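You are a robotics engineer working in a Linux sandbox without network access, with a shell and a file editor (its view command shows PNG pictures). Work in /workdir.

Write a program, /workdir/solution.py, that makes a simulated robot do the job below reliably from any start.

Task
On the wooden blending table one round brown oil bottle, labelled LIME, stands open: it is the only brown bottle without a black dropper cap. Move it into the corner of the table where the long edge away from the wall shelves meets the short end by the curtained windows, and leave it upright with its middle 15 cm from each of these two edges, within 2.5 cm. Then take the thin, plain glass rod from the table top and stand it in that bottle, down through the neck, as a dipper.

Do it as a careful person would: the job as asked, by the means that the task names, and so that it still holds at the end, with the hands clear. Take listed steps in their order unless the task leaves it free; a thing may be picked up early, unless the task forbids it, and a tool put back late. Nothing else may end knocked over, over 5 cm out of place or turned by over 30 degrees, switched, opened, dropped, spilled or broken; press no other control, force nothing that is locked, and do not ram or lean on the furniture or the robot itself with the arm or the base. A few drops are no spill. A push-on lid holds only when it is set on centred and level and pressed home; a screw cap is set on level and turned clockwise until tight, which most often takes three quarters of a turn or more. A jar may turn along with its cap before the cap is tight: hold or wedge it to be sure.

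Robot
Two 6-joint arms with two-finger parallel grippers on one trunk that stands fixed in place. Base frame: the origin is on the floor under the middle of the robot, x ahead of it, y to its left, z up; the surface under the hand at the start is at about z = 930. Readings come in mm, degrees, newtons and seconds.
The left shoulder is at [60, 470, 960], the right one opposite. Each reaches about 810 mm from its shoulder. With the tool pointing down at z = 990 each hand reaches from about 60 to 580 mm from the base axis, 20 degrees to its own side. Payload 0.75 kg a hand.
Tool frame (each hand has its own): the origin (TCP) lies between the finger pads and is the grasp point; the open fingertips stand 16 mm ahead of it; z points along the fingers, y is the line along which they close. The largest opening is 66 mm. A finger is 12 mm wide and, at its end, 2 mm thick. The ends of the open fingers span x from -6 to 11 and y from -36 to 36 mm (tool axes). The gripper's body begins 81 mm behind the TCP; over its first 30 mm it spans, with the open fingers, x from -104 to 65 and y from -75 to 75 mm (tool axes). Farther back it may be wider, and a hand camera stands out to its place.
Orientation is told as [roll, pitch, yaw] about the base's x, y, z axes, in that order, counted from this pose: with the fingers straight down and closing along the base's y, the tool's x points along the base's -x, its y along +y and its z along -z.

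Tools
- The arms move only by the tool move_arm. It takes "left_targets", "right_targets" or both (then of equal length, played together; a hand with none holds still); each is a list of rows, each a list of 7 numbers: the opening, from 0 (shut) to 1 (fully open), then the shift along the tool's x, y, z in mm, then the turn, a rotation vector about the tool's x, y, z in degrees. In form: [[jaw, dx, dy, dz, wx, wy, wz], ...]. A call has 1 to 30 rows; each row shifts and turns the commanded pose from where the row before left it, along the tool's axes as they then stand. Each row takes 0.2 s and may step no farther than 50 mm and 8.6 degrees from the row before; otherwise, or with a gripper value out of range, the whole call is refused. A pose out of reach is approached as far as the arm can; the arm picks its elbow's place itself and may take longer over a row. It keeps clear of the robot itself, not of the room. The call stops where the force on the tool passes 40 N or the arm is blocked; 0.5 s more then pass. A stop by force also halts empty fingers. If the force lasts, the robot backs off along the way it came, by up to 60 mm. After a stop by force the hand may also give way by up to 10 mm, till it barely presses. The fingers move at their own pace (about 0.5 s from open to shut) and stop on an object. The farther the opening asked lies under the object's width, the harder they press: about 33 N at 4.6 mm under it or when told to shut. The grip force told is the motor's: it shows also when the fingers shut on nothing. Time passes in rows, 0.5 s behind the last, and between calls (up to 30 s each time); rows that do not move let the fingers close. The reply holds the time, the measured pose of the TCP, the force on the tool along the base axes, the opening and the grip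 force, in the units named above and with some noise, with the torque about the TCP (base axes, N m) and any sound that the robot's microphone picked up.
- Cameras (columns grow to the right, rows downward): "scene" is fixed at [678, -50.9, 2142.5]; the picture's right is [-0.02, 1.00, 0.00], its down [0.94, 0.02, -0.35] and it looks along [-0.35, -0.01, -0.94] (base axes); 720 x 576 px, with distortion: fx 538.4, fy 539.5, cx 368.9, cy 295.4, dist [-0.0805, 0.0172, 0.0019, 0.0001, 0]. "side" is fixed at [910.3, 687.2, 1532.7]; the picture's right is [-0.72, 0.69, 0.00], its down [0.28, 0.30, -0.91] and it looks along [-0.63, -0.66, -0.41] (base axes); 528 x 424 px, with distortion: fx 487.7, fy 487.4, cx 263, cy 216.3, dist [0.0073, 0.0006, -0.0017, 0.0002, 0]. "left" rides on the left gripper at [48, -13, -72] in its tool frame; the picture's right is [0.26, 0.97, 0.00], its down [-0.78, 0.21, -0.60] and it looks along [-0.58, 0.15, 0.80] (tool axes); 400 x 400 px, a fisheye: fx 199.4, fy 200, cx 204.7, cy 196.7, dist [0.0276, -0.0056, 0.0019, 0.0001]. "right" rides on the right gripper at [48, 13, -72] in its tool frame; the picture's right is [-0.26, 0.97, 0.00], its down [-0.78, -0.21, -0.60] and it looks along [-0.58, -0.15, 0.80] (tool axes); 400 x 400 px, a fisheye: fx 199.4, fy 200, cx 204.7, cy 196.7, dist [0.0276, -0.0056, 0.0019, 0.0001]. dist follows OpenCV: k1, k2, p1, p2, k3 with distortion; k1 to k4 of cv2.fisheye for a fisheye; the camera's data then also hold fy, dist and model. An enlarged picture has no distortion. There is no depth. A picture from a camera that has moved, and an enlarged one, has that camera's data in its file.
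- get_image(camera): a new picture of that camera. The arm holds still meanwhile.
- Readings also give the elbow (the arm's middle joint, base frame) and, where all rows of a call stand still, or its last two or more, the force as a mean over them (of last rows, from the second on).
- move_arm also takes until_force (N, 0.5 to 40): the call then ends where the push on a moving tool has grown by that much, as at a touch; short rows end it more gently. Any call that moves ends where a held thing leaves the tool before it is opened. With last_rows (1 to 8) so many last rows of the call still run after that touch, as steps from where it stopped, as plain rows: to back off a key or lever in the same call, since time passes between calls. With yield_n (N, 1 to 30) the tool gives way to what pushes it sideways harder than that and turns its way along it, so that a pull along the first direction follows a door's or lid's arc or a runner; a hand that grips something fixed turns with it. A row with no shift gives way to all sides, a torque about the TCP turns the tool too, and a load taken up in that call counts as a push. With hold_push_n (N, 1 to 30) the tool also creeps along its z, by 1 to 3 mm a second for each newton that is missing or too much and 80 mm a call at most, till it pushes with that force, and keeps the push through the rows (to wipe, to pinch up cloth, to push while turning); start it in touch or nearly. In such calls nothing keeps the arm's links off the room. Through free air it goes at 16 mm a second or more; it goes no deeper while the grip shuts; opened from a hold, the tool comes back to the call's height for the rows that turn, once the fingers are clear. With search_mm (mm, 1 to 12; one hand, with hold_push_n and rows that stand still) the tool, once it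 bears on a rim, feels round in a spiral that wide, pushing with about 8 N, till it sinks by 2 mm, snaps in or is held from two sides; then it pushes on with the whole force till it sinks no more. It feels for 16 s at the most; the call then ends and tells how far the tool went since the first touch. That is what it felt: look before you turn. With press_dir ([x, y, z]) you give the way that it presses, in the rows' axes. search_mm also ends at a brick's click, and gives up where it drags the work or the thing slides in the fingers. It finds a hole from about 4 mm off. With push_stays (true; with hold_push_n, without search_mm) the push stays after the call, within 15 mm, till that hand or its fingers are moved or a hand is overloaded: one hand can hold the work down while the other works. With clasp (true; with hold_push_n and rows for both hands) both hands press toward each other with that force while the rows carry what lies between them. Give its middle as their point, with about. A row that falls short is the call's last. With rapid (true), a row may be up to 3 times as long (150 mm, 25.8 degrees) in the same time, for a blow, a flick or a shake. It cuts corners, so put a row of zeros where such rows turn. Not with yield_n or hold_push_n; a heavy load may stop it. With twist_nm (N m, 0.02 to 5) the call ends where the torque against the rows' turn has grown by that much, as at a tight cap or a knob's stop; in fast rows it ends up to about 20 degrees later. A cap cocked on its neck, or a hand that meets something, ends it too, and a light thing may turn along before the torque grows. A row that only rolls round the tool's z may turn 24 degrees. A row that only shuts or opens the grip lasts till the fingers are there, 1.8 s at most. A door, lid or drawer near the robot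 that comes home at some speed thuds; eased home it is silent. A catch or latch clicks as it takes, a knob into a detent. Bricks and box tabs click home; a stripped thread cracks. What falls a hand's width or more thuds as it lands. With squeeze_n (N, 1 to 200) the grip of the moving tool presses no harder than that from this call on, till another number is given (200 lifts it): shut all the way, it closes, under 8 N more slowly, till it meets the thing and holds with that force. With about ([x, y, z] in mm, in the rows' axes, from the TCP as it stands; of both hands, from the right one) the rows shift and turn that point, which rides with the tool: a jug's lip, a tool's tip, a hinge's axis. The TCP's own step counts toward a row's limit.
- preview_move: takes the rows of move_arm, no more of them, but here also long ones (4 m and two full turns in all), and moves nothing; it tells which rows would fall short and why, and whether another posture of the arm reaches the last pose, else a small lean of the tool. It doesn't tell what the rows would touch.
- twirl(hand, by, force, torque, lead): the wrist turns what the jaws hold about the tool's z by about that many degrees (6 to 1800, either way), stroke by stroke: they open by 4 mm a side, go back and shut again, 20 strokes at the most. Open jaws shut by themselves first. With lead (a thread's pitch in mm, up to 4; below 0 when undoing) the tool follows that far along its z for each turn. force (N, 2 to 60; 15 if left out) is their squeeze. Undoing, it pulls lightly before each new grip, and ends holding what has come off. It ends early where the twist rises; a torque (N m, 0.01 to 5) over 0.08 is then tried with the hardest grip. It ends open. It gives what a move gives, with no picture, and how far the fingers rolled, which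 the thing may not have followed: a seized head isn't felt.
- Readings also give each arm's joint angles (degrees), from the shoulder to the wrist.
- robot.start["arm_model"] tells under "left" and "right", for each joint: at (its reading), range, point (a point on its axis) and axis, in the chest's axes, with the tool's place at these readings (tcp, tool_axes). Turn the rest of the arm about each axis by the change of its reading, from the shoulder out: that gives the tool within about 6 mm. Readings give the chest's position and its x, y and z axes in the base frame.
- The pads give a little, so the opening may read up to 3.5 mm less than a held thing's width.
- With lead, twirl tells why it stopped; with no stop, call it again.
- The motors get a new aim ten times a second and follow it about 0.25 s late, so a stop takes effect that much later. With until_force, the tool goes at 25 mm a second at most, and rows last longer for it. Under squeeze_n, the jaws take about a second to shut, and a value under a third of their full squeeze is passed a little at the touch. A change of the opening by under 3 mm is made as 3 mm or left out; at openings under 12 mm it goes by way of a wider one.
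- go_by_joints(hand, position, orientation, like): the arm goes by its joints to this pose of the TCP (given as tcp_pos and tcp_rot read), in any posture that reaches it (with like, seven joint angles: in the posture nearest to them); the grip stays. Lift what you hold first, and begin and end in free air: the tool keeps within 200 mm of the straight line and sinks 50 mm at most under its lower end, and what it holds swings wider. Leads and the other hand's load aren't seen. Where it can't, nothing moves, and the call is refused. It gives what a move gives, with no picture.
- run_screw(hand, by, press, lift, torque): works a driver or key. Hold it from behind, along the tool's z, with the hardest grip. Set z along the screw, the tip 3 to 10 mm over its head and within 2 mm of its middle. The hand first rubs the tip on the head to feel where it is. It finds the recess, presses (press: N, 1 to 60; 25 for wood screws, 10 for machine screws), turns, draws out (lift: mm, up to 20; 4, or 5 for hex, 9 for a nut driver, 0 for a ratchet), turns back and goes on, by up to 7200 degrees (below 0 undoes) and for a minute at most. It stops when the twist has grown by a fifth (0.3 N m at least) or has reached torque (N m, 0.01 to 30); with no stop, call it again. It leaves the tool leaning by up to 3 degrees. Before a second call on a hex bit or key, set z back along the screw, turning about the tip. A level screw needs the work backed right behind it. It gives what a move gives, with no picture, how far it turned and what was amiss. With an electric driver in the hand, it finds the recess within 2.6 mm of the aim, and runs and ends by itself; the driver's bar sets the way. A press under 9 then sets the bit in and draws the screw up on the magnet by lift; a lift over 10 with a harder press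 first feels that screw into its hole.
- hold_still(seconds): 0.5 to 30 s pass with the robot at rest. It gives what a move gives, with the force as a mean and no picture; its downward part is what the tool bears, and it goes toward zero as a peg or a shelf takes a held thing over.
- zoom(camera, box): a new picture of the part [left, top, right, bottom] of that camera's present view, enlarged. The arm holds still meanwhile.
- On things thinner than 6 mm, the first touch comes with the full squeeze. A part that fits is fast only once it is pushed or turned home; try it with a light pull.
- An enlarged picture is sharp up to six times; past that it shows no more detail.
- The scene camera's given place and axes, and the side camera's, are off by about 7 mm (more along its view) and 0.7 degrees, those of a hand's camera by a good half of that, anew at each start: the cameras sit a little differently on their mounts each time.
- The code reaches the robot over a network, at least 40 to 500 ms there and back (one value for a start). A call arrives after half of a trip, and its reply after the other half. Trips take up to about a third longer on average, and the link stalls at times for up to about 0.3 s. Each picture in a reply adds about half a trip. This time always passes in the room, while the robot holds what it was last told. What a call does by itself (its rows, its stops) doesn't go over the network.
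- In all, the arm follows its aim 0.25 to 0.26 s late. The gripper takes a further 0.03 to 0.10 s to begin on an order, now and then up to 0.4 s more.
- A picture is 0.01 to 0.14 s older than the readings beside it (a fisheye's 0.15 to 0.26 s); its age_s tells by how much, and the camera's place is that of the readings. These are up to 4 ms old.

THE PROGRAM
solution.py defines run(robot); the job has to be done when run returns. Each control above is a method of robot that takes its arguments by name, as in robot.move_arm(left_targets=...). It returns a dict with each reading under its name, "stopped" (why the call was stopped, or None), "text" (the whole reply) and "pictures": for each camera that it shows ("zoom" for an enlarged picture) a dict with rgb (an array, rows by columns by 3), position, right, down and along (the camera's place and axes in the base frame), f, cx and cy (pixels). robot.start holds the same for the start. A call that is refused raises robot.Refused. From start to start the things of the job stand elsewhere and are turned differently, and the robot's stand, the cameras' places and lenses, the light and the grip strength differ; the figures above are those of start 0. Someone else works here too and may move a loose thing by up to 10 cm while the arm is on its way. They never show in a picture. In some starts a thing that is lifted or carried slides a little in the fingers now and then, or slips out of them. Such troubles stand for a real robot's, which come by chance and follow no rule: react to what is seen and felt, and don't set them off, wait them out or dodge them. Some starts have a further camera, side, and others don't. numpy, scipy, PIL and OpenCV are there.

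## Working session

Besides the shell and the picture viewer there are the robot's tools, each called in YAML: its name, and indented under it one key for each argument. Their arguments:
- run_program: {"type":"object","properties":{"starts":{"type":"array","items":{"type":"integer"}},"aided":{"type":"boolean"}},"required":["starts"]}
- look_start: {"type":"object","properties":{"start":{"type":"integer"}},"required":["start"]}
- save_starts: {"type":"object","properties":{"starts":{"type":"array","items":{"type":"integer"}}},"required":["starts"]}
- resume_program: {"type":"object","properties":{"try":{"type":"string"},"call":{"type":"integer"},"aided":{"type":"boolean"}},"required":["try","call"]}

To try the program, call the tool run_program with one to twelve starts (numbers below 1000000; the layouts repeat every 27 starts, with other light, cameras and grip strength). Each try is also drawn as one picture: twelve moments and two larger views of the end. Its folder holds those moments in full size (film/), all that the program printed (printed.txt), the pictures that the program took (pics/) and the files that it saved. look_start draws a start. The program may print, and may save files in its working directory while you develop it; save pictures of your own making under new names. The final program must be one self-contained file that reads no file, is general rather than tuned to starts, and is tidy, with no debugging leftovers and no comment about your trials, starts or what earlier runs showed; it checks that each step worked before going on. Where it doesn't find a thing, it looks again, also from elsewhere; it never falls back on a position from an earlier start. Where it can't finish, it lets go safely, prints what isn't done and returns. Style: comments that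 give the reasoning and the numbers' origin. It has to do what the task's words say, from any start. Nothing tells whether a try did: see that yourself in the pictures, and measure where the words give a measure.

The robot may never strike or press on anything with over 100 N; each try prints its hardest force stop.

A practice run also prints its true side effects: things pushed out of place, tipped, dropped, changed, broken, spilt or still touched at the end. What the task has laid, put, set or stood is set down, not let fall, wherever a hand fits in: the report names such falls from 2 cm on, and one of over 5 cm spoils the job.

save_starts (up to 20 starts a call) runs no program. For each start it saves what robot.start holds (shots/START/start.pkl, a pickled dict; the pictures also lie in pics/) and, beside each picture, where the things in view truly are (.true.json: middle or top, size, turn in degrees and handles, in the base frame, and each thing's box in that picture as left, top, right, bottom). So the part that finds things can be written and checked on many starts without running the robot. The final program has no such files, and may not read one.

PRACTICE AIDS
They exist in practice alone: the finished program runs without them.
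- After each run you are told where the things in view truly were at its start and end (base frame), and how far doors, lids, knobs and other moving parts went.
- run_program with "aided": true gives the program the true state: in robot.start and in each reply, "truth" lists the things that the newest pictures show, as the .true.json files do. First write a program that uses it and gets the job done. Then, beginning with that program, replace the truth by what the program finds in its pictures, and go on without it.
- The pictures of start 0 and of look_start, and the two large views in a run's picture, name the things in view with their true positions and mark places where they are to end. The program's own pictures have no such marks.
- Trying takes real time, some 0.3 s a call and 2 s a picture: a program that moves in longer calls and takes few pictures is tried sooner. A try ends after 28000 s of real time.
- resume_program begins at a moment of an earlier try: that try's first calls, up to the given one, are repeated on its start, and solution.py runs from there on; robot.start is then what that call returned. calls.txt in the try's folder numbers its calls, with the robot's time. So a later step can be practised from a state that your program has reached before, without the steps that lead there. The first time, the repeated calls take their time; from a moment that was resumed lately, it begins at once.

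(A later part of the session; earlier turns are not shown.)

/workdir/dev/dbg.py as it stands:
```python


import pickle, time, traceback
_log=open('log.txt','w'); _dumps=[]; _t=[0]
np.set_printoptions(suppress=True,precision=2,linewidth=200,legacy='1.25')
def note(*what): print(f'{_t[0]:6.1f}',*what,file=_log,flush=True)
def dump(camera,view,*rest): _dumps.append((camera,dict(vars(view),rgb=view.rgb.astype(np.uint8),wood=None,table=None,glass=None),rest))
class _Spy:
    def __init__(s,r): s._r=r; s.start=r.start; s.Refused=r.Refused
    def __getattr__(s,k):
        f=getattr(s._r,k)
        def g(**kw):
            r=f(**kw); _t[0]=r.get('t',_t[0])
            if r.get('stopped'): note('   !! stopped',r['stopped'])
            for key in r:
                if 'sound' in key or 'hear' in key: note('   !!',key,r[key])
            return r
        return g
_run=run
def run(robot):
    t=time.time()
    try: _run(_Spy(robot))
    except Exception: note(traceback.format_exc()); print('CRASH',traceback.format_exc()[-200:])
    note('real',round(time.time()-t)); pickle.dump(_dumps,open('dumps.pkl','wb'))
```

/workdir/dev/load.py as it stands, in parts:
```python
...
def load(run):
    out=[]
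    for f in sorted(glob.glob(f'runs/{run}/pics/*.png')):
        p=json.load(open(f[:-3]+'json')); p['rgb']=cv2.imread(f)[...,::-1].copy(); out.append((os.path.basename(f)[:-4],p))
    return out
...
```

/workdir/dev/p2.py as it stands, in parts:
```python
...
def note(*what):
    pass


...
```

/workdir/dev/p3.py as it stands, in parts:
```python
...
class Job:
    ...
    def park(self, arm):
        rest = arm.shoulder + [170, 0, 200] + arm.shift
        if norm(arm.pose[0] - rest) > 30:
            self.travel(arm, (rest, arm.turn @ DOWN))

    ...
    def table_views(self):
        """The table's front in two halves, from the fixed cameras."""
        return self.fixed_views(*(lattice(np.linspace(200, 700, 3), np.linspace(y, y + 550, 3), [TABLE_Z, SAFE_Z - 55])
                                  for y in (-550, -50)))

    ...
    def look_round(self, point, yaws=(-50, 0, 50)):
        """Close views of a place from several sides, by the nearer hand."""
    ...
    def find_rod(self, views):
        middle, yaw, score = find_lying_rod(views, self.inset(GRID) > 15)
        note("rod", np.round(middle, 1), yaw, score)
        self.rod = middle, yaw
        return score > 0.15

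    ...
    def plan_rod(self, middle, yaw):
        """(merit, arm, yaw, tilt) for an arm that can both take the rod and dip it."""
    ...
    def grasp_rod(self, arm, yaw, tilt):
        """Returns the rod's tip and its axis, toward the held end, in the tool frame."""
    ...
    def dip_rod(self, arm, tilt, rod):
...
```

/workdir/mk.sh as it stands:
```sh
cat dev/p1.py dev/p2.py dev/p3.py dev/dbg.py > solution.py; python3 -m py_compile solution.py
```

```bash
cd /workdir && cat dev/p3.py
```

```text
# ---------------------------------------------------------------- the job

SAFE_Z = TABLE_Z + CAPPED + 55      # a TCP this high has all of the hand over the bottles
BOTTLE_GRIP = 50.0      # grip height: on the straight wall, just over the centre of mass
CARRY = 22.0            # carried low, a bottle that slips has not far to go
GRIP_AT = 118.0         # from the rod's tip: the fingers end 30 mm over the neck
PAD = np.array([sum(TIP_X) / 2, 0, TIP_Z])      # the middle of the fingertips' ends


def raised(pose, height):
    return pose[0] + height * UP, pose[1]


class Job:
    def __init__(self, robot):
        self.robot = robot
        self.arms = [Arm(robot, "right"), Arm(robot, "left")]
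        self.grain = GrainMap()
        self.fixed = {}         # each fixed camera's view at the start, with its place corrected
        self.corner = self.normals = self.goal = self.on_table = None
        self.distance = np.full(GRID.shape[:2], 1e3)
        self.bottle = None

    def other(self, arm):
        return self.arms[arm is self.arms[0]]

    # ------------------------------------------------------------ getting about

    def clearance(self, poses, points, bottle=False):
        """The least room between these tool points and the things on the table."""
        world = np.concatenate([p + points @ axes.T for p, axes in poses])
        height = world[:, 2] - TABLE_Z
        # Over its shoulder, at 80, a capped bottle is 9 mm slimmer.
        room = np.maximum(at_cells(self.distance, world) + 9 * (height > 80), height - CAPPED)
        if bottle:
            room = np.minimum(room, np.maximum(norm((world - self.bottle)[:, :2]) - 23, height - MOUTH))
        return room.min()

    @staticmethod
    def overhead(arm, pose):
        """A pose over this one at the safe height; the fingers rise if that is needed to reach it."""
        position = np.r_[pose[0][:2], max(pose[0][2], SAFE_Z)]
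        for extra in range(0, 61, 10):
            high = position, turned(extra * heading(arm.radial(position) - 90)) @ pose[1]
            if arm.slack(high) > 0:
                break
        return high

    def travel(self, arm, pose):
        """Go over all that stands on the table."""
        arm.move(self.overhead(arm, arm.pose), self.overhead(arm, pose), pose, step=40)

    def park(self, arm):
        rest = arm.shoulder + [170, 0, 200] + arm.shift
        if norm(arm.pose[0] - rest) > 30:
            self.travel(arm, (rest, arm.turn @ DOWN))

    # ------------------------------------------------------------ looking

    def enlarge(self, camera, view, points):
        """An enlarged picture of the part of a standing camera's view that holds the points."""
        pixels, seen = view.project(points)
        size = np.array(view.rgb.shape[1::-1])
        low, high = np.clip(pixels.min(0), 0, size), np.clip(pixels.max(0), 0, size)
        if not seen.any() or min(high - low) < 12:
            return None
        box = [float(value) for value in (*low, *high)]
        close = View(self.robot.zoom(camera=camera, box=box)["pictures"]["zoom"])
        close.pos, close.rot, close.hand = view.pos, view.rot, view.hand
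        return close

    def fixed_views(self, *regions):
        views = [self.enlarge(name, view, region) for name, view in self.fixed.items() for region in regions]
        return [view for view in views if view is not None]

    def table_views(self):
        """The table's front in two halves, from the fixed cameras."""
        return self.fixed_views(*(lattice(np.linspace(200, 700, 3), np.linspace(y, y + 550, 3), [TABLE_Z, SAFE_Z - 55])
                                  for y in (-550, -50)))

    def tour(self, arm, poses):
        """Pictures from these poses, for the map as well."""
        self.park(self.other(arm))
        views, view = [], None
        for pose in poses:
            self.travel(arm, pose)
            view = arm.look(self.grain)
            if view is not None:
                self.grain.add(view)
                views.append(view)
        if view is not None and not arm.calibrated:
            arm.calibrate(views)
        return views

    def survey(self):
        """Look over the table from all cameras; each hand looks ahead, along the table, and down."""
        for arm in self.arms:
            self.park(arm)
        views = self.table_views()
        stations = {"right": [((300, -400), 35, 30), ((500, -330), 85, 30), ((280, -150), 10, 30), ((350, -200), 0, 5)],
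                    "left": [((300, 50), -20, 30), ((490, 150), -85, 30), ((330, 270), 0, 0)]}
        for arm in self.arms:
            views += self.tour(arm, [(np.array([*place, SAFE_Z + 35]) + arm.shift, aim(yaw, tilt))
                                     for place, yaw, tilt in stations[arm.name]])
        return views

    def look_round(self, point, yaws=(-50, 0, 50)):
        """Close views of a place from several sides, by the nearer hand."""
        arm = min(self.arms, key=lambda a: norm(a.shoulder - point))
        poses = []
        for yaw in arm.radial(point) + np.array(yaws):
            options = [arm.viewpoint(point + 60 * UP, yaw, slope, distance)
                       for slope, distance in ((50, 230), (40, 260), (30, 330))]
            poses += [pose for pose in options if arm.slack(pose) > 0 and pose[0][2] >= SAFE_Z][:1]
        return self.tour(arm, poses)

    def learn_table(self):
        """Map the grain, place all cameras on it and find the corner. Returns the views."""
        pictures = self.robot.start["pictures"]
        self.fixed["scene"] = View(pictures["scene"])
        for arm in self.arms:
            self.park(arm)
        for view in [self.fixed["scene"], *self.table_views()]:
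            self.grain.add(view)
        if "side" in pictures:
            side = View(pictures["side"])
            if self.grain.locate(side, doubt_deg=1, doubt_mm=15):
                self.fixed["side"] = side
        views = []
        for _ in range(2):
            views += self.survey()
            found = find_corner(views)
            if found is not None and all(arm.calibrated for arm in self.arms):
                self.corner, self.normals = found
                self.goal = self.corner + np.linalg.lstsq(self.normals, [INSET, INSET])[0]
                self.on_table = self.inset(GRID) > 5
                note("corner", np.round(self.corner, 1), np.round([bearing(n) for n in self.normals], 1))
                return views
        raise Trouble("the table's corner or the hands' fingertips were not made out")

    def inset(self, points):
        return ((points - self.corner) @ self.normals.T).min(-1)

    def find_bottle(self, views):
        """Find the open bottle and what stands round it; look closer while it is in doubt."""
        views = list(views)
        for attempt in range(4):
            found = bottle_candidates(views, self.on_table)
            note("candidates", [(round(float(s), 2), np.round(p[:2])) for s, p in found])
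            (score, foot), (second, _) = found[:2]
            # Capped bottles and the shadows between them score up to about 0.25.
            if score > max(0.4, 2.5 * second):
                self.bottle = fit_bottle(views, foot, reach=8)[0]
                self.distance = obstacle_distance(views, self.inset(GRID) > 45, self.bottle)
                return
            if attempt < 3:
                views += self.look_round(found[attempt][1])
        raise Trouble("no open bottle was seen standing on the table")

    # ------------------------------------------------------------ the bottle

    @staticmethod
    def bottle_grip(foot, yaw, tilt):
        """The pose that holds the bottle, and the direction in which the hand leaves it."""
        axes = aim(yaw, tilt)
        return (foot + BOTTLE_GRIP * UP - PAD[0] * axes[:, 0], axes), -aim(yaw, tilt / 2)[:, 2]

    def best_bottle_grip(self, arm, foot, tilt):
        """(merit, yaw) of the grip with the most room round the hand and in the arm."""
        options = []
        for offset in span(75, 15):
            yaw = arm.radial(foot) + offset
            grip, back = self.bottle_grip(foot, yaw, tilt)
            hover = grip[0] + 115 * back, grip[1]
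            path = arm.path([self.overhead(arm, hover), hover, grip], step=20, turn=15)
            slack = min(map(arm.slack, path))
            if slack > 0:
                room = self.clearance(path, hand_points(arm.FULL_OPENING))
                options.append((min(room, 25) - 0.25 * max(0, 30 - slack) - 0.03 * abs(offset), yaw))
        return max(options, default=(-np.inf, None))

    def best_route(self, arm, start, end):
        """(room, poses) of a low way between two grips: straight, or out of the crowd first."""
        rim = [[*(23 * heading(yaw))[:2], z] for yaw in range(0, 360, 30) for z in (-BOTTLE_GRIP, 10)]
        points = np.vstack([hand_points(46), (rim + PAD[0] * start[1][:, 0]) @ start[1]])
        start, end = raised(start, CARRY), raised(end, CARRY)
        routes = [[start, end]] + [[start, (start[0] + length * heading(yaw), start[1]), end]
                                   for length in (60, 130) for yaw in range(0, 360, 20)]
        options = []
        for route in routes:
            path = arm.path(route, step=12)
            if min(map(arm.slack, path[::3])) > 0 and self.inset(route[1][0]) > 60:
                length = sum(norm(b[0] - a[0]) for a, b in zip(route, route[1:]))
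                # The start itself may be tight; what counts is the room gained on leaving it.
                room = self.clearance(path[min(2, len(path) - 1):], points)
                options.append((min(room, 35) - 0.03 * length, room, route))
        return max(options, key=lambda option: option[0], default=(0, -np.inf, None))[1:]

    def plan_carry(self, destination):
        """(merit, arm, tilt, yaw at the bottle, yaw at the destination), the best there is."""
        plans = []
        for arm in self.arms:
            # Past 55 degrees the hand's camera comes too near the table.
            for tilt in (5, 15, 25, 35, 45, 55):
                pick, pick_yaw = self.best_bottle_grip(arm, self.bottle, tilt)
                place, place_yaw = self.best_bottle_grip(arm, destination, tilt)
                plans.append((min(pick, place) - 0.04 * abs(tilt - 25), arm, tilt, pick_yaw, place_yaw))
        return max(plans, key=lambda plan: plan[0])

    def free_spots(self, room):
        """Places on the table with this much room, those best reached by both arms first."""
        cells = GRID[::10, ::10][((self.distance > room) & (self.inset(GRID) > 90))[::10, ::10]]
        return cells[np.argsort(np.max([norm(cells - arm.shoulder) for arm in self.arms], 0))]

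    def move_bottle(self):
        """Carry the bottle to the goal, or to where the other arm can take it on."""
        destination, plan = self.goal, self.plan_carry(self.goal)
        if plan[0] < 10:
            spots = [spot for spot in self.free_spots(110) if norm(spot - self.bottle) > 60
                     and self.rod_distance(spot) > 70]
            if spots:
                relay = self.plan_carry(spots[0])
                if relay[0] > plan[0] + 3:
                    destination, plan = spots[0], relay
        merit, arm, tilt, pick_yaw, place_yaw = plan
        note("carry", arm.name, "merit", round(merit, 1), "tilt", tilt, pick_yaw, place_yaw, np.round(self.bottle, 1), "to", np.round(destination, 1))
        if merit < -3:
            raise Trouble("no hand has room to take the bottle")
        self.park(self.other(arm))
        grip, back = self.grasp_bottle(arm, pick_yaw, tilt)
        place, back = self.bottle_grip(destination, place_yaw, tilt)
        room, route = self.best_route(arm, grip, place)
        note("route", round(room, 1), [np.round(p[0]) for p in route])
        arm.settle(route[0], tolerance=4, step=10)
        arm.move(*route[1:], step=18)
        arm.look(self.grain)
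        arm.settle(route[-1], tolerance=2)
        self.lower(arm, raised(place, -3))
        note("placed", np.round(arm.pose[0] - place[0], 1), arm.width)
        arm.set_opening(arm.FULL_OPENING, rows=5)
        arm.move((arm.pose[0] + 115 * back, arm.pose[1]), step=20)
        view = arm.look(self.grain)
        self.bottle, contrast = fit_bottle([view], destination, reach=20)
        note("bottle now", np.round(self.bottle, 1), contrast)

    def rod_distance(self, point):
        middle, yaw = self.rod
        along = np.clip((point - middle) @ heading(yaw), -ROD_LENGTH / 2, ROD_LENGTH / 2)
        return norm((point - middle - along * heading(yaw))[:2])

    def grasp_bottle(self, arm, yaw, tilt):
        """Come down on the bottle in stages, finding it anew at each: it may have been moved."""
        arm.set_opening(arm.FULL_OPENING)
        for distance, reach in ((115, 24), (60, 12)):
            grip, back = self.bottle_grip(self.bottle, yaw, tilt)
            stage = grip[0] + distance * back, grip[1]
            if distance > 100:
                self.travel(arm, stage)
            else:
                arm.move(stage, step=15)
            view = arm.look(self.grain)
            if view is None:
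                raise Trouble("the hand's camera did not make out the table")
            foot, contrast = fit_bottle([view], self.bottle, reach)
            note("bottle seen", np.round(foot - self.bottle, 1), contrast)
            if contrast[0] < 0.25:
                raise Trouble("the bottle is no longer where it was seen")
            self.bottle = foot
        grip, back = self.bottle_grip(self.bottle, yaw, tilt)
        arm.settle((grip[0] + 45 * back, grip[1]), tolerance=2.5, tries=2)
        arm.settle(grip, tolerance=1.5, step=12)
        arm.set_opening(0, rows=6)
        note("gripped", arm.width, np.round(arm.pose[0] - grip[0], 1))
        if not 40 < arm.width < 48:
            raise Trouble(f"the fingers closed to {arm.width} mm, not on the bottle")
        return grip, back

    def lower(self, arm, pose, force=12):
        """Go down to the pose, or until something bears the tool."""
        for _ in range(5):
            before = arm.pose[0][2]
            stopped = arm.try_move(pose, step=4, until_force=force)
            note("  lower", np.round(arm.pose[0] - pose[0], 1), arm.force, stopped)
            if arm.pose[0][2] < pose[0][2] + 1 or before - arm.pose[0][2] < 0.7:
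                break

    # ------------------------------------------------------------ the rod

    def find_rod(self, views):
        middle, yaw, score = find_lying_rod(views, self.inset(GRID) > 15)
        note("rod", np.round(middle, 1), yaw, score)
        self.rod = middle, yaw
        return score > 0.15

    @staticmethod
    def rod_grip(middle, yaw, tilt):
        """The pose with the fingertips on the table, beside the rod's end that lies toward yaw."""
        axes = aim(yaw, tilt)
        spot = np.r_[middle[:2], TABLE_Z] + (GRIP_AT - ROD_LENGTH / 2) * heading(yaw)
        lowest = (TIP_X[1] - PAD[0]) * np.sin(np.radians(tilt))
        return spot + lowest * UP - axes @ PAD, axes

    def dipping_pose(self, arm, tilt, height):
        """The pose that holds a rod, taken at this tilt, upright over the bottle with its tip at that height."""
        axes = aim(arm.radial(self.bottle), 90 + tilt)
        return self.bottle + (height + GRIP_AT) * UP - axes @ (PAD - 2 * UP), axes

    def plan_rod(self, middle, yaw):
        """(merit, arm, yaw, tilt) for an arm that can both take the rod and dip it."""
        plans = []
        for arm in self.arms:
            for tilt in (10, 15, 20, 25):
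                dips = [self.dipping_pose(arm, tilt, height) for height in (FLOOR, MOUTH + 35)]
                for flip in (0, 180):
                    grip = self.rod_grip(middle, yaw + flip, tilt)
                    poses = [grip, raised(grip, 50), *dips]
                    merit = min(*map(arm.slack, poses), self.clearance(poses, hand_points(30)), 25)
                    plans.append((merit - 0.3 * (tilt - 10) - 15 * (flip > 0), arm, yaw + flip, tilt))
        return max(plans, key=lambda plan: plan[0])

    def grasp_rod(self, arm, yaw, tilt):
        """Returns the rod's tip and its axis, toward the held end, in the tool frame."""
        self.park(self.other(arm))
        middle = self.rod[0]
        arm.set_opening(arm.FULL_OPENING)
        for height in (90, 30):
            stage = raised(self.rod_grip(middle, yaw, tilt), height)
            if height > 50:
                stage = stage[0] - 25 * heading(yaw), stage[1]
                self.travel(arm, stage)
            else:
                arm.move(stage, step=15)
            view = arm.look(self.grain)
            if view is None:
                raise Trouble("the hand's camera did not make out the table")
            seen, seen_yaw, score = fit_lying_rod([view], middle, yaw, reach=12, swing=4)
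            note("rod seen", np.round(seen - middle, 1), seen_yaw, score)
            if score < 0.1:
                raise Trouble("the rod is no longer where it was seen")
            if height > 50:
                middle, yaw = seen, yaw + (seen_yaw - yaw + 90) % 180 - 90
        grip = self.rod_grip(middle, yaw, tilt)
        arm.set_opening(24)
        arm.settle(raised(grip, 14), tolerance=1.5, step=8)
        self.lower(arm, raised(grip, -3))
        note("at table", np.round(arm.pose[0] - grip[0], 1))
        position, axes = arm.pose
        arm.set_opening(0, rows=5)
        note("gripped", arm.width, np.round(arm.pose[0] - grip[0], 1))
        arm.move(raised(arm.pose, 30), step=8)
        note("lifted", arm.width)
        if not 1.5 < arm.width < 8:
            raise Trouble(f"the fingers closed to {arm.width} mm, not on the rod")
        axis = heading(yaw) @ axes
        return PAD - 2 * UP - GRIP_AT * axis, axis

    def watch_poses(self, watcher, holder, dips):
        """Poses from which the free hand sees the bottle's mouth, by the yaw of their view."""
        taken = np.vstack([holder.volume(pose) for pose in dips])
        poses = {}
        for yaw in watcher.radial(self.bottle) + span(60, 10):
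            behind = (yaw - holder.radial(self.bottle)) % 360
            for slope, distance in ((38, 250), (35, 300), (28, 360), (22, 440)):
                pose = watcher.viewpoint(self.bottle + (MOUTH + 25) * UP, yaw, slope, distance)
                points = watcher.volume(pose)
                # The curtains hang about 250 mm past the table's end.
                beside_end = (points - self.corner) @ self.normals[0] > 50
                if (50 < behind < 310 and watcher.slack(pose) > 0 and norm(points[:, None] - taken).min() > 60
                        and ((points[beside_end] - self.corner) @ self.normals[1] > -190).all()):
                    poses[yaw] = pose
                    break
        return poses

    def sight(self, camera, view, tip, axis, reach):
        """One camera's sight of the hanging rod, corrected by where it sees the bottle's neck."""
        mouth = self.bottle + MOUTH * UP
        close = self.enlarge(camera, view, mouth + lattice([-32, 32], [-32, 32], [-30, 100]))
        if close is None:
            return None
        foot, contrast = fit_bottle([close], self.bottle, reach=10, lowest=55)
        close.pos = close.pos + self.bottle - foot
        found = sight_rod(close, tip, axis, reach, mouth) if contrast[0] > 0.3 else None
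        note("  sight", camera, np.round(foot - self.bottle, 1), np.round(contrast, 2), None if found is None else (round(float(found[3]), 2), found[2] is not None))
        dump(camera, close, tip, axis, reach, mouth, found)
        return found and (close.pos, found)

    def measure_rod(self, holder, watcher, stations, rod, doubt):
        """The held rod's tip and axis in the tool frame, as the cameras show them."""
        position, axes = holder.pose
        guess = position + axes @ rod[0], axes @ rod[1]
        # From nearly overhead a rod is too short in the picture.
        sights = [self.sight(name, view, *guess, 2 * doubt) for name, view in self.fixed.items()
                  if unit(view.pos - self.bottle)[2] < 0.9]
        left = list(stations)
        for _ in range(4):
            if self.station is not None and self.station in left:
                left.remove(self.station)
                if self.watching is not None:
                    sights.append(self.sight(watcher.name, self.watching, *guess, 2 * doubt))
            sights = [sight for sight in sights if sight]
            tip, axis, spread, worst = triangulate_rod(sights, *guess, doubt)
            values, vectors = np.linalg.eigh(spread[:2, :2])
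            note("  rod", np.round(tip - self.bottle, 1), np.round(axis, 3), "was", np.round(guess[0] - self.bottle, 1), "sd", np.round(np.sqrt(np.diag(spread)), 2), "worst", round(worst, 1))
            if len(sights) > 1 and values[1] < 1.0 ** 2 and self.station is not None:
                return (tip - position) @ axes, axis @ axes
            if not left:
                break
            # Next look across the direction that is known least.
            self.go_to_station(watcher, stations, min(left, key=lambda yaw: abs(heading(yaw)[:2] @ vectors[:, 1])))
        raise Trouble("the rod was not seen from two sides")

    def go_to_station(self, watcher, stations, yaw):
        """Round the bottle from station to station, which keeps clear of the other hand."""
        if self.station is None:
            middle = min(stations, key=lambda a: abs(a - watcher.radial(self.bottle)))
            self.travel(watcher, stations[middle])
            self.station = middle
        way = sorted((a for a in stations if min(yaw, self.station) <= a <= max(yaw, self.station)),
                     key=lambda a: abs(a - self.station))
        watcher.move(*(stations[a] for a in way))
        self.station, self.watching = yaw, watcher.look(self.grain)

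    def dip_rod(self, arm, tilt, rod):
        watcher = self.other(arm)
        dips = [self.dipping_pose(arm, tilt, height) for height in (MOUTH + 35, MOUTH, FLOOR)]
        stations = self.watch_poses(watcher, arm, dips)
        note("stations", np.round(list(stations)))
        self.station = self.watching = None
        # Turn the rod upright in the arm's own plane, where the wrist passes its straight
        # position without flipping, and high enough for the tip to clear the bottles.
        high = self.overhead(arm, arm.pose)
        radial = arm.radial(high[0])
        turning = np.r_[arm.shoulder[:2], TABLE_Z + CAPPED + GRIP_AT + 15] + 480 * heading(radial)
        arm.move(high, (turning, arm.turn @ aim(radial, 35)), (turning, arm.turn @ aim(radial, 90 + tilt)),
                 raised(dips[0], 12), dips[0], step=25)
        note("upright", arm.width, arm.reply[arm.name + "_joint angles"])

        def pose_for(height):
            position, axes = arm.pose
            axes = turned(np.degrees(np.cross(axes @ rod[1], UP))) @ axes
            return self.bottle + height * UP - axes @ rod[0], axes

        for height, doubt in ((MOUTH + 16, 12), (MOUTH + 5, 4), (MOUTH - 12, 3), (MOUTH - 45, 3), (FLOOR + 3, 3)):
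            rod = self.measure_rod(arm, watcher, stations, rod, doubt)
            arm.settle(pose_for(height), tolerance=1.2, step=5)
        self.measure_rod(arm, watcher, stations, rod, 3)
        arm.set_opening(30, rows=5)
        arm.move((arm.pose[0] - 70 * heading(bearing(arm.pose[1][:, 2])), arm.pose[1]), step=12)
        self.go_to_station(watcher, stations, min(stations, key=lambda a: abs(a - watcher.radial(self.bottle))))
        self.park(watcher)
        self.park(arm)

    def do(self):
        views = self.learn_table()
        self.find_bottle(views)
        self.find_rod(views)
        for _ in range(3):
            self.move_bottle()
            if norm(self.bottle - self.goal) < 10:
                break
        merit, arm, yaw, tilt = self.plan_rod(*self.rod)
        note("rod plan", merit, arm.name, yaw, tilt)
        rod = self.grasp_rod(arm, yaw, tilt)
        self.dip_rod(arm, tilt, rod)


def run(robot):
    try:
        Job(robot).do()
    except Trouble as trouble:
        print("Not done:", trouble)
```

```bash
cd /workdir && python3 - <<'E'
s=open('dev/p3.py').read()
old=s[s.index("        merit, arm, yaw, tilt = self.plan_rod(*self.rod)\n        note(\"rod plan\""):s.index("        self.dip_rod(arm, tilt, rod)\n\n\ndef run")]
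new='''        for _ in range(3):
            merit, arm, yaw, tilt = self.plan_rod(*self.rod)
            note("rod plan", merit, arm.name, yaw, tilt)
            try:
                rod = self.grasp_rod(arm, yaw, tilt)
                break
            except Trouble as trouble:
                note(trouble)
                self.park(arm)
                self.find_rod(self.table_views() + self.look_round(self.rod[0], yaws=(0,)))
'''
s=s.replace(old,new).replace("40 < arm.width < 48","38 < arm.width < 48")
open('dev/p3.py','w').write(s)
E
sh mk.sh; cat runs/006_start0/log.txt | tail -60
```

```text
   8.0   look right at [ 300. -387. 1155.] shift [ 2.  12.9  4.8] turn [-0.6 -1.5  1.6]
  12.3   look right at [ 498. -331. 1154.] shift [ 0.9 14.4  4.8] turn [ 0.4 -1.6  1.6]
  20.3   look right at [ 279. -152. 1151.] shift [ 2.6 12.   5.3] turn [-0.5 -0.9  1.8]
  24.2   look right at [ 350. -201. 1151.] shift [3.7 9.9 2.8] turn [ 0.3 -0.7  2. ]
  24.2   camera right [-4.4 -4.  -5.2]
  24.2   look right at [ 346. -197. 1145.] shift [-0.2 14.  -2.8] turn [ 0.3 -0.7  2. ]
  35.1   look left at [ 300.   70. 1155.] shift [ 4.3 19.4  5. ] turn [-1.3  0.6  2.3]
  42.0   look left at [ 493.  146. 1148.] shift [ 5.1 15.   1.1] turn [0.6 1.7 1.9]
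  48.4   look left at [ 332.  273. 1148.] shift [ 3.2 21.9  3. ] turn [0.1 0.3 2.4]
  48.4   camera left [-2.   3.6  1.6]
  48.4   look left at [ 329.  270. 1150.] shift [ 1.2 18.3  4.6] turn [0.1 0.3 2.4]
  48.4 corner [240.  311.9 930. ] [ -0.6 -90.5]
  48.4 candidates [(0.95, array([470., -20.])), (0.04, array([ 562., -476.])), (0.04, array([668., 300.]))]
  48.4 rod [ 339.  -137.5  933. ] -0.5 0.40909427
  48.4 carry left merit 24.2 tilt 45 -50.340527236011084 -43.27715844360341 [470.  -24.8 930. ] to [388.3 160.6 930. ]
  59.8   look left at [ 441.    7. 1098.] shift [ 0.3 14.7  2.4] turn [-0.9  1.7  1.2]
  59.8 bottle seen [ 0.8 -1.2  0. ] [0.7]
  62.9   look left at [ 457.  -10. 1035.] shift [ 0.2 14.   0.8] turn [-1.2  1.5  0.9]
  62.9 bottle seen [0.8 0.  0. ] [0.53]
  64.0   settle left [-1.8  1.4 -4. ] [0.3 0.6 0.2] [-11.5  16.1  -2.4]
  64.8   settle left [ 0.5 -0.4 -0.7] [-0.  -0.   0.3] [-11.2  15.5  -3.6]
  66.1   settle left [-0.7  0.1  0.6] [ 0.2 -0.1 -0.1] [-12.4  16.4  -2.3]
  68.3 gripped 41.6 [-0.3 -2.   1.7]
  68.3 route 71.6 [array([ 473.,  -28., 1004.]), array([ 390.,  159., 1004.])]
  69.5   settle left [ -0.5  -0.2 -12.6] [ 0.9  0.6 -0.1] [-10.3  12.1  -6.8]
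  70.5   settle left [ -0.5  -0.5 -10.8] [0.7 0.9 0.2] [ 1.8 -3.2 -4.5]
  71.4   settle left [ 1.1 -1.1 -8.3] [0.5 0.2 0.1] [  8.5 -12.4  -4.1]
  72.2   settle left [ 0.2 -0.5 -1.1] [0.1 0.1 0. ] [ 1.7 -3.9 -9.8]
  76.2   look left at [ 391.  161. 1014.] shift [ 1.  14.   0.5] turn [-1.1  1.6  1. ]
  77.3   settle left [1.3 2.3 8.7] [-1.1 -0.6  0.5] [ 6.3 -4.2  2.5]
  78.1   settle left [-0.5 -0.6  5.3] [-0.6 -0.7 -0. ] [-2.   2.5  1.7]
  78.8   settle left [-0.9  0.2 -0.3] [ 0.2 -0.1 -0.3] [-1.8  4.4  0.6]
  80.8   lower [ 0.5 -1.1  5.5] [-1.8 -0.3  6.9] None
  81.8   lower [ 1.  -1.2  5.1] [-2.7  2.5  9.1] None
  81.8 placed [ 1.  -1.2  2.1] 41.6
  87.1   look left at [ 360.  189. 1068.] shift [ 0.9 15.4  1.4] turn [-0.9  1.5  1.4]
  87.1 bottle now [388.7 160.2 930. ] [0.75]
  87.1 rod plan 25.0 right -0.5 10
  99.1   look right at [ 355. -136. 1031.] shift [ 1.6 15.4 -2.6] turn [ 0.  -0.3  2. ]
  99.1 rod seen [ 3.  -0.5  0. ] -0.5 0.48678917
 101.8   look right at [ 381. -138.  984.] shift [ 1.4 15.3 -3.1] turn [-0.  -0.7  2. ]
 101.8 rod seen [-102.4   20.2    0. ] 181.0 -0.00931677
 101.8 real 170
```

run_program:
  starts: [1]

```text
start 1: the program ran to its end; ended at 150 s after 92 calls; force stops 0; side effects: glass rod is still touched; picture: runs/007_start1/film.png
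truly, at the start (base frame, mm): dropper bottle middle [480.0, -53.0, 977.0], turned 168.0 degrees; blending table left end top [360.0, -250.0, 930.0], turned -90.0 degrees; glass rod middle [340.0, -150.0, 933.0], turned -90.0 degrees; dropper cap middle [420.0, -350.0, 985.0], turned -90.0 degrees; dropper cap middle [527.0, -150.0, 1004.0], turned -126.0 degrees; dropper bottle middle [527.0, -150.0, 977.0], turned -126.0 degrees; dropper cap middle [568.0, -291.0, 1004.0], turned 72.0 degrees; dropper cap middle [575.0, -55.0, 1004.0], turned -73.0 degrees; dropper cap middle [568.0, -344.0, 1004.0], turned -133.0 degrees; dropper bottle middle [568.0, -291.0, 977.0], turned 72.0 degrees; dropper cap middle [622.0, -253.0, 1004.0], turned 142.0 degrees; dropper cap middle [562.0, -394.0, 1004.0], turned -43.0 degrees; dropper bottle middle [575.0, -55.0, 977.0], turned -73.0 degrees; dropper bottle middle [568.0, -344.0, 977.0], turned -133.0 degrees; dropper bottle middle [622.0, -160.0, 994.0], turned 35.0 degrees; dropper bottle middle [622.0, -253.0, 977.0], turned 142.0 degrees
truly, at the end (base frame, mm): dropper bottle middle [386.0, 144.0, 977.0], turned 174.0 degrees; blending table left end top [360.0, -250.0, 930.0], turned -90.0 degrees; glass rod middle [375.0, -96.0, 1147.0], turned -70.0 degrees; dropper cap middle [527.0, -150.0, 1004.0], turned -126.0 degrees; dropper cap middle [575.0, -55.0, 1004.0], turned -73.0 degrees; dropper bottle middle [527.0, -150.0, 977.0], turned -126.0 degrees; dropper bottle middle [575.0, -55.0, 977.0], turned -73.0 degrees; dropper cap middle [420.0, -350.0, 985.0], turned -90.0 degrees; dropper cap middle [568.0, -291.0, 1004.0], turned 72.0 degrees; dropper cap middle [650.0, -65.0, 1004.0], turned -168.0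 degrees; dropper bottle middle [622.0, -160.0, 994.0], turned 35.0 degrees; dropper cap middle [622.0, -253.0, 1004.0], turned 142.0 degrees; dropper cap middle [650.0, 31.0, 1004.0], turned 147.0 degrees; dropper bottle middle [568.0, -291.0, 977.0], turned 72.0 degrees; dropper bottle middle [650.0, -65.0, 977.0], turned -168.0 degrees; dropper cap middle [568.0, -344.0, 1004.0], turned -133.0 degrees
Not done: the rod was not seen from two sides
```

```bash
cd /workdir && sed -n '/rod plan/,$p' runs/007_start1/log.txt
```

```text
  91.0 rod plan 25.0 right -0.5 10
 103.4   look right at [ 358. -120. 1037.] shift [ 7.9 22.4 -1.7] turn [-2.9 -0.7  3.1]
 103.4 rod seen [ 1. -1.  0.] 0.0 0.50036174
 106.4   look right at [ 383. -124.  984.] shift [ 7.4 22.1 -1.1] turn [-2.1 -0.4  4. ]
 106.4 rod seen [ 1.  -1.5  0. ] 181.0 0.40808526
 109.6   settle right [ 1.  -0.2  1.6] [0.3 0.1 0.2] [2.9 1.9 5.8]
 110.3   settle right [ 0.4  0.3 -0.7] [-0.  -0.1 -0.2] [3.8 1.6 6.4]
 111.9   lower [ 0.6 -0.   2.7] [ 1.4  2.7 12.5] None
 112.7   lower [0.7 0.1 2.6] [ 4.1  6.7 17.8] None
 112.7 at table [ 0.7  0.1 -0.4]
 119.6 gripped 5.4 [-0.1  3.  -0.2]
 121.0 lifted 5.4
 121.0 stations [-103.  -93.  -83.  -73.  -63.  -53.  -43.  -33.  -23.  -13.   -3.    7.]
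 128.2 upright 5.4 [49.1, -13.6, 0.0, 112.0, 36.2, 0.8, -35.3]
 128.2   sight scene [-0.4  2.8  0. ] [0.92] None
 128.2   sight side [-2.  4.  0.] [0.93] None
 128.2   rod [ -26.6 -272.1  143.3] [0.2  0.29 0.94] was [ -26.6 -272.1  143.3] sd [12.   12.   12.    0.12  0.12] worst 0.0
 138.7   look left at [ 167.  188. 1214.] shift [ 3.1 13.6  3.4] turn [ 1.9 -3.6 -2.1]
 138.7   sight left [-3.6  3.2  0. ] [0.88] None
 138.7   rod [ -26.6 -272.1  143.3] [0.2  0.29 0.94] was [ -26.6 -272.1  143.3] sd [12.   12.   12.    0.12  0.12] worst 0.0
 141.7   look left at [ 161.  152. 1213.] shift [ 2.  14.5  3.4] turn [ 2.  -3.1 -2. ]
 141.7   sight left [-3.6  3.2  0. ] [0.89] None
 141.7   rod [ -26.6 -272.1  143.3] [0.2  0.29 0.94] was [ -26.6 -272.1  143.3] sd [12.   12.   12.    0.12  0.12] worst 0.0
 146.3   look left at [ 243.  213. 1202.] shift [ 4.4 14.4  2.9] turn [ 2.8 -4.1 -2.3]
 146.3   sight left [-3.6  3.2  0. ] [0.84] None
 146.3   rod [ -26.6 -272.1  143.3] [0.2  0.29 0.94] was [ -26.6 -272.1  143.3] sd [12.   12.   12.    0.12  0.12] worst 0.0
 149.5   look left at [ 253.  241. 1207.] shift [ 4.7 14.9  3. ] turn [ 3.2 -4.5 -1.9]
 149.5 real 282
```

View /workdir/runs/007_start1/film.png

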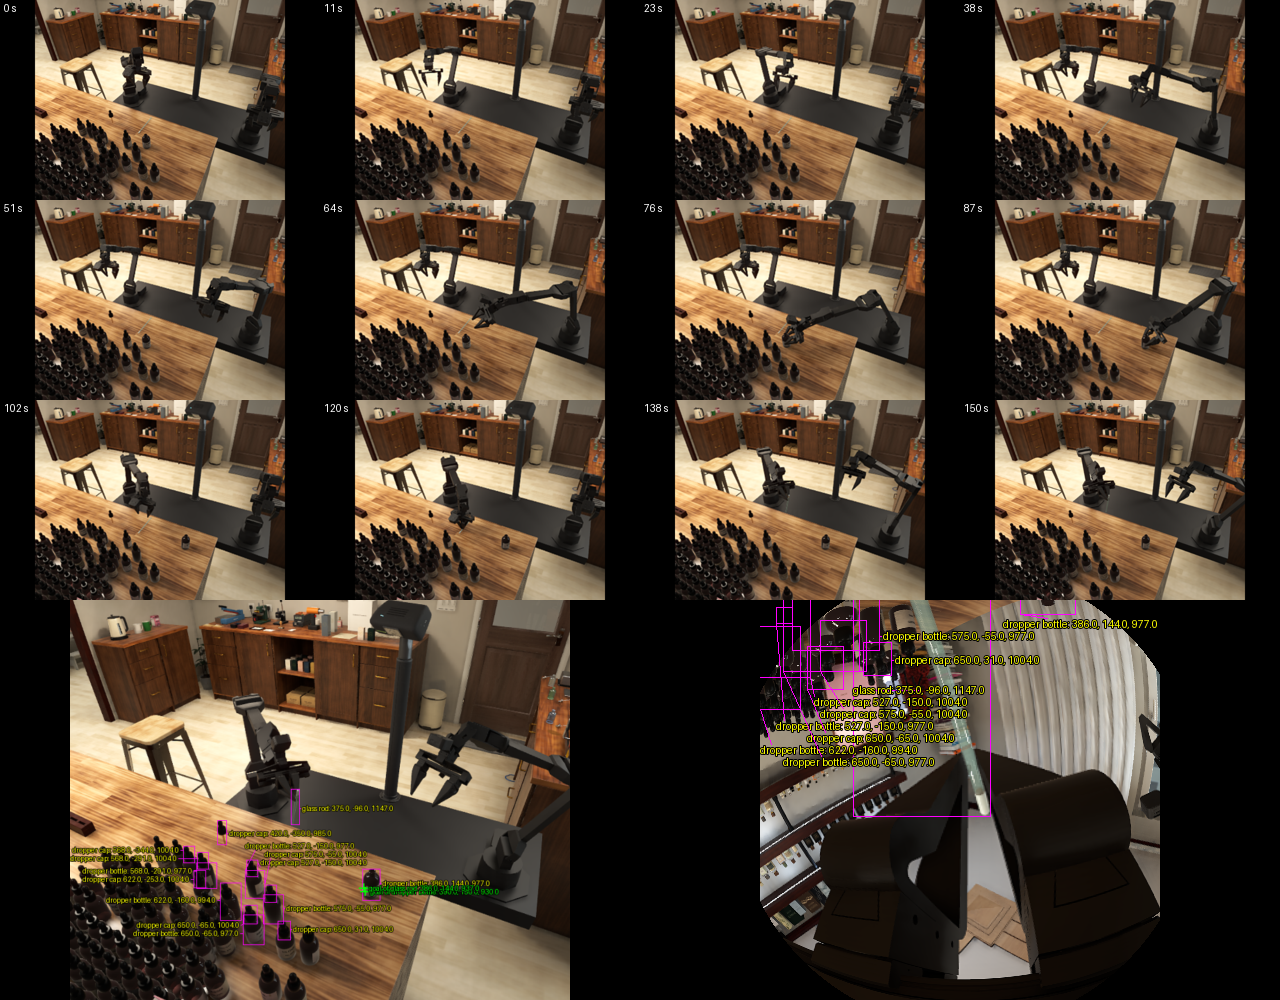

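```bash
cd /workdir && ls runs/007_start1 && tail -42 runs/007_start1/calls.txt | cut -c1-420
```

```text
calls.txt
dumps.pkl
film
film.png
log.txt
pics
printed.txt
solution.py
51 83.9 s move_arm
52 85.9 s move_arm
53 86.6 s move_arm
54 88.2 s move_arm
55 89.9 s move_arm
56 91.0 s hold_still
57 91.0 s get_image
58 96.2 s move_arm
59 97.4 s move_arm
60 102.4 s move_arm
61 103.4 s hold_still
62 103.5 s get_image
63 105.3 s move_arm
64 106.4 s hold_still
65 106.4 s get_image
66 108.4 s move_arm
67 109.6 s move_arm
68 110.3 s move_arm
69 111.9 s move_arm
70 112.7 s move_arm
71 119.6 s move_arm
72 121.0 s move_arm
73 127.2 s move_arm
74 128.2 s move_arm
75 128.2 s zoom
76 128.4 s zoom
77 132.9 s move_arm
78 137.7 s move_arm
79 138.7 s hold_still
80 138.8 s get_image
81 139.2 s zoom
82 140.7 s move_arm
83 141.7 s hold_still
84 141.8 s get_image
85 142.2 s zoom
86 145.3 s move_arm
87 146.3 s hold_still
88 146.4 s get_image
89 146.8 s zoom
90 148.5 s move_arm
91 149.5 s hold_still
92 149.6 s get_image
```

```bash
cd /workdir && cat > dev/dbg.py <<'E'


import pickle, time, traceback, re
_log=open('log.txt','w'); _dumps=[]; _t=[0,0]; _calls=[]
np.set_printoptions(suppress=True,precision=2,linewidth=200,legacy='1.25')
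def note(*what): print(f'{_t[0]:6.1f} #{_t[1]}',*what,file=_log,flush=True)
def dump(camera,view,*rest): _dumps.append((camera,dict(vars(view),rgb=view.rgb.astype(np.uint8),wood=None,table=None,glass=None),rest))
class _Spy:
    def __init__(s,r): s._r=r; s.start=r.start; s.Refused=r.Refused
    def __getattr__(s,k):
        f=getattr(s._r,k)
        def g(**kw):
            r=f(**kw); _t[0]=r.get('t',_t[0]); _t[1]+=1
            _calls.append((k,kw,{a:b for a,b in r.items() if a!='pictures'}))
            if r.get('stopped'): note('   !! stopped',r['stopped'])
            if k in('move_arm','hold_still'):
                odd=[l for l in r.get('text','').splitlines() if l.strip() and not re.match(r'(t|left_.*?|right_.*?|chest .*?):',l)]
                if odd: note('   >>',' | '.join(odd)[:400])
            return r
        return g
_run=run
def run(robot):
    t=time.time()
    try: _run(_Spy(robot))
    except Exception: note(traceback.format_exc()); print('CRASH',traceback.format_exc()[-200:])
    note('real',round(time.time()-t)); pickle.dump(_dumps,open('dumps.pkl','wb')); pickle.dump(_calls,open('calls.pkl','wb'))
E
sh mk.sh
```

```text
(no output)
```

run_program:
  starts: [1]

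```text
start 1: the program ran to its end; ended at 152 s after 96 calls; force stops 0; side effects: glass rod is still touched; picture: runs/008_start1/film.png
truly, at the start (base frame, mm): dropper bottle middle [480.0, -53.0, 977.0], turned 168.0 degrees; blending table left end top [360.0, -250.0, 930.0], turned -90.0 degrees; glass rod middle [340.0, -150.0, 933.0], turned -90.0 degrees; dropper cap middle [420.0, -350.0, 985.0], turned -90.0 degrees; dropper cap middle [527.0, -150.0, 1004.0], turned -126.0 degrees; dropper bottle middle [527.0, -150.0, 977.0], turned -126.0 degrees; dropper cap middle [568.0, -291.0, 1004.0], turned 72.0 degrees; dropper cap middle [575.0, -55.0, 1004.0], turned -73.0 degrees; dropper cap middle [568.0, -344.0, 1004.0], turned -133.0 degrees; dropper bottle middle [568.0, -291.0, 977.0], turned 72.0 degrees; dropper cap middle [622.0, -253.0, 1004.0], turned 142.0 degrees; dropper cap middle [562.0, -394.0, 1004.0], turned -43.0 degrees; dropper bottle middle [575.0, -55.0, 977.0], turned -73.0 degrees; dropper bottle middle [568.0, -344.0, 977.0], turned -133.0 degrees; dropper bottle middle [622.0, -160.0, 994.0], turned 35.0 degrees; dropper bottle middle [622.0, -253.0, 977.0], turned 142.0 degrees
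truly, at the end (base frame, mm): dropper bottle middle [387.0, 145.0, 977.0], turned 174.0 degrees; blending table left end top [360.0, -250.0, 930.0], turned -90.0 degrees; glass rod middle [378.0, -108.0, 1152.0], turned -86.0 degrees; dropper cap middle [527.0, -150.0, 1004.0], turned -126.0 degrees; dropper cap middle [575.0, -55.0, 1004.0], turned -73.0 degrees; dropper bottle middle [527.0, -150.0, 977.0], turned -126.0 degrees; dropper bottle middle [575.0, -55.0, 977.0], turned -73.0 degrees; dropper cap middle [420.0, -350.0, 985.0], turned -90.0 degrees; dropper cap middle [568.0, -291.0, 1004.0], turned 72.0 degrees; dropper cap middle [650.0, -65.0, 1004.0], turned -168.0 degrees; dropper cap middle [622.0, -253.0, 1004.0], turned 142.0 degrees; dropper bottle middle [622.0, -160.0, 994.0], turned 35.0 degrees; dropper cap middle [568.0, -344.0, 1004.0], turned -133.0 degrees; dropper bottle middle [568.0, -291.0, 977.0], turned 72.0 degrees; dropper cap middle [650.0, 31.0, 1004.0], turned 147.0 degrees; dropper bottle middle [650.0, -65.0, 977.0], turned -168.0 degrees
Not done: the rod was not seen from two sides
```

```bash
cd /workdir && sed -n '/lifted/,/sight/p' runs/008_start1/log.txt | cut -c1-600; grep -c '>>' runs/008_start1/log.txt; python3 - <<'E'
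import pickle,numpy as np
np.set_printoptions(suppress=True,precision=1,linewidth=200)
c=pickle.load(open('runs/008_start1/calls.pkl','rb'))
for i,(k,kw,r) in enumerate(c):
    if k=='move_arm' and 'right_targets' in kw and i>72 and i<80:
        print(i+1,len(kw['right_targets']),r['t'],r['right_tcp_pos'],r['right_tcp_rot'],r['right_joint angles'],r['stopped'])
        if len(kw['right_targets'])>12: print(r['text'][:900])
E
```

```text
 122.7 #76 lifted 5.4
 122.7 #76 stations [-102.  -92.  -82.  -72.  -62.  -52.  -42.  -32.  -22.  -12.   -2.    8.]
 129.0 #77    >> right hand out of reach, approached as far as the arm can: row 28 (row 28: the arm can't take that pose from this posture; short by 0.0 mm and 5.0 degrees) | right joints allow a turn about the tool's z of: [260.0, -140.0]
 130.3 #78    >> right hand out of reach, approached as far as the arm can: row 2 (row 2: the arm can't take that pose from this posture; short by 22.0 mm and 1.0 degrees) | right joints allow a turn about the tool's z of: [350.0, -120.0]
 130.3 #78 upright 5.4 [47.9, -15.2, 0.0, 113.3, 38.3, 0.2, -37.8]
 130.3 #79   sight scene [-0.8  2.   0. ] [0.92] None
51
74 1 114.6 [376.1, -142.4, 947.8] [2.7, -9.7, -4.3] [48.7, 16.1, 0.0, 90.9, -6.7, 65.3, 55.2] None
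75 5 121.2 [376.0, -141.7, 947.9] [3.3, -9.7, -4.4] [48.6, 15.8, 0.0, 91.2, -6.3, 64.6, 55.0] None
76 4 122.7 [373.6, -146.7, 960.3] [1.0, -8.3, -4.2] [48.5, 15.8, 0.0, 88.6, -6.3, 69.9, 54.4] None
77 30 129.0 [382.4, -138.8, 1195.9] [0.1, -80.9, 46.4] [45.2, -17.4, 0.0, 114.4, 31.7, 2.5, -32.0] None
t: 129.0
left_tcp_pos: [225.6, 472.7, 1163.5]
left_tcp_rot: [-1.6, -1.5, 0.1]
left_ft_force: [-1.3, 0.2, -0.1]
left_ft_torque: [0.02, -0.07, 0.02]
left_width: 66.0
left_grip_force: 0.0
left_joint angles: [-2.9, -33.2, 0.0, 99.8, 1.8, 112.1, -2.1]
left_elbow: [-54.1, 463.8, 1244.0]
right_tcp_pos: [382.4, -138.8, 1195.9]
right_tcp_rot: [0.1, -80.9, 46.4]
right_ft_force: [11.1, 8.7, 5.4]
right_ft_torque: [-0.22, 0.19, 0.18]
right_width: 5.4
right_grip_force: 4.8
right_joint angles: [45.2, -17.4, 0.0, 114.4, 31.7, 2.5, -32.0]
right_elbow: [37.1, -493.1, 1263.9]
right hand out of reach, approached as far as the arm can: row 28 (row 28: the arm can't take that pose from this posture; short by 0.0 mm and 5.0 degrees)
right joints allow a turn about the tool's z of: [260.0, -140.0]
chest position: [-0.2, -0.0, 959.9]
chest axes: [[1.0, 0.0, 0.0], [0.0, 1.0, 0.0], [0.0, 0.0, 1.0]]
78 12 130.3 [377.3, -118.5, 1194.1] [3.9, -81.7, 44.1] [47.9, -15.2, 0.0, 113.3, 38.3, 0.2, -37.8] None
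```

```bash
cd /workdir && python3 - <<'E'
import pickle,numpy as np
np.set_printoptions(suppress=True,precision=2,linewidth=200)
c=pickle.load(open('runs/008_start1/calls.pkl','rb'))
for i,(k,kw,r) in enumerate(c):
    if k=='move_arm' and 42<i<80:
        h='right' if 'right_targets' in kw else 'left'
        print(i+1,h,len(kw[h+'_targets']),round(kw[h+'_targets'][-1][0],2),r['t'],r[h+'_width'],r[h+'_grip_force'])
s=pickle.load(open('shots/1/start.pkl','rb'))
for k,v in s['arm_model']['right'].items(): print(k,np.array(v).tolist())
print(s['text'][-600:])
E
grep '>>' runs/008_start1/log.txt | grep -v 'allow a turn' | head; grep '>>' runs/008_start1/log.txt | head -5
```

```text
44 left 3 0.0 73.8 43.2 32.5
45 left 3 0.0 75.1 43.2 31.6
46 left 13 0.0 78.2 43.2 32.3
49 left 1 0.0 80.3 43.2 32.5
50 left 1 0.0 81.1 43.2 32.4
51 left 1 0.0 82.4 43.2 32.7
52 left 1 0.0 83.1 43.2 32.4
53 left 6 0.0 84.9 43.2 32.1
54 left 2 0.0 85.8 43.2 32.0
55 left 5 1.0 87.4 66.0 0.0
56 left 6 1.0 89.2 66.0 0.0
59 left 21 1.0 95.4 66.0 0.2
60 right 3 1.0 96.6 66.0 0.0
61 right 22 1.0 101.7 66.0 0.1
64 right 5 1.0 104.6 66.0 0.0
67 right 3 0.36 108.1 24.1 0.1
68 right 3 0.36 109.3 24.1 0.0
69 right 1 0.36 110.0 24.1 0.1
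70 right 1 0.36 110.8 24.1 0.1
71 right 1 0.36 111.5 24.1 0.0
72 right 4 0.36 112.9 24.1 0.1
73 right 2 0.36 113.9 23.5 0.0
74 right 1 0.36 114.6 23.8 0.0
75 right 5 0.0 121.2 5.4 4.9
76 right 4 0.0 122.7 5.4 4.0
77 right 30 0.0 129.0 5.4 4.8
78 right 12 0.0 130.3 5.4 4.3
at [49.58, 13.75, 0.0, 41.22, 0.01, 125.07, 49.45]
range [[-175.0, 175.0], [-104.0, 70.0], [0.0, 0.0], [2.0, 178.0], [-175.0, 175.0], [-105.0, 126.0], [-175.0, 175.0]]
point [[60.0, -470.0, -48.1], [60.0, -470.0, 0.0], [60.0, -470.0, 0.0], [143.7, -371.7, 277.2], [249.9, -247.0, 392.0], [303.0, -184.6, 449.4], [303.0, -184.7, 344.7]]
axis [[0.0, 0.0, 1.0], [-0.7613, 0.6484, 0.0], [0.0, 0.0, 0.0], [-0.7613, 0.6484, 0.0], [0.531, 0.6235, 0.5739], [-0.7614, 0.6482, 0.0002], [-0.0007, -0.0005, -1.0]]
slides [False, False, False, False, False, False, False]
tcp [303.0, -184.7, 249.7]
tool_axes [[-1.0, -0.0017, -0.0001], [-0.0017, 1.0, -0.0005], [0.0001, -0.0005, -1.0]]
.1, 0.4, 0.1]
left_ft_force: [0.3, 0.7, -0.4]
left_ft_torque: [-0.01, -0.05, -0.02]
left_width: 66.0
left_grip_force: 0.1
left_joint angles: [0.1, -19.2, 0.0, 90.8, -0.1, 108.9, 0.1]
left_elbow: [18.0, 470.0, 1263.0]
right_tcp_pos: [302.8, -184.8, 1209.7]
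right_tcp_rot: [0.0, 0.0, 0.1]
right_ft_force: [1.5, 0.3, 1.8]
right_ft_torque: [0.02, 0.0, -0.01]
right_width: 66.0
right_grip_force: 0.1
right_joint angles: [49.6, 13.8, 0.0, 41.2, 0.0, 125.1, 49.4]
right_elbow: [144.0, -372.1, 1237.1]
chest position: [-0.2, -0.0, 959.9]
chest axes: [[1.0, -0.0002, 0.0], [0.0002, 1.0, 0.0], [0.0, 0.0, 1.0]]
   5.0 #1    >> right joints allow a turn about the tool's z of: [170.0, -170.0]
   6.3 #2    >> left joints allow a turn about the tool's z of: [170.0, -170.0]
  10.3 #9    >> right joints allow a turn about the tool's z of: [200.0, -140.0]
  14.7 #12    >> right joints allow a turn about the tool's z of: [240.0, -100.0]
  22.6 #15    >> right joints allow a turn about the tool's z of: [110.0, -230.0]
```

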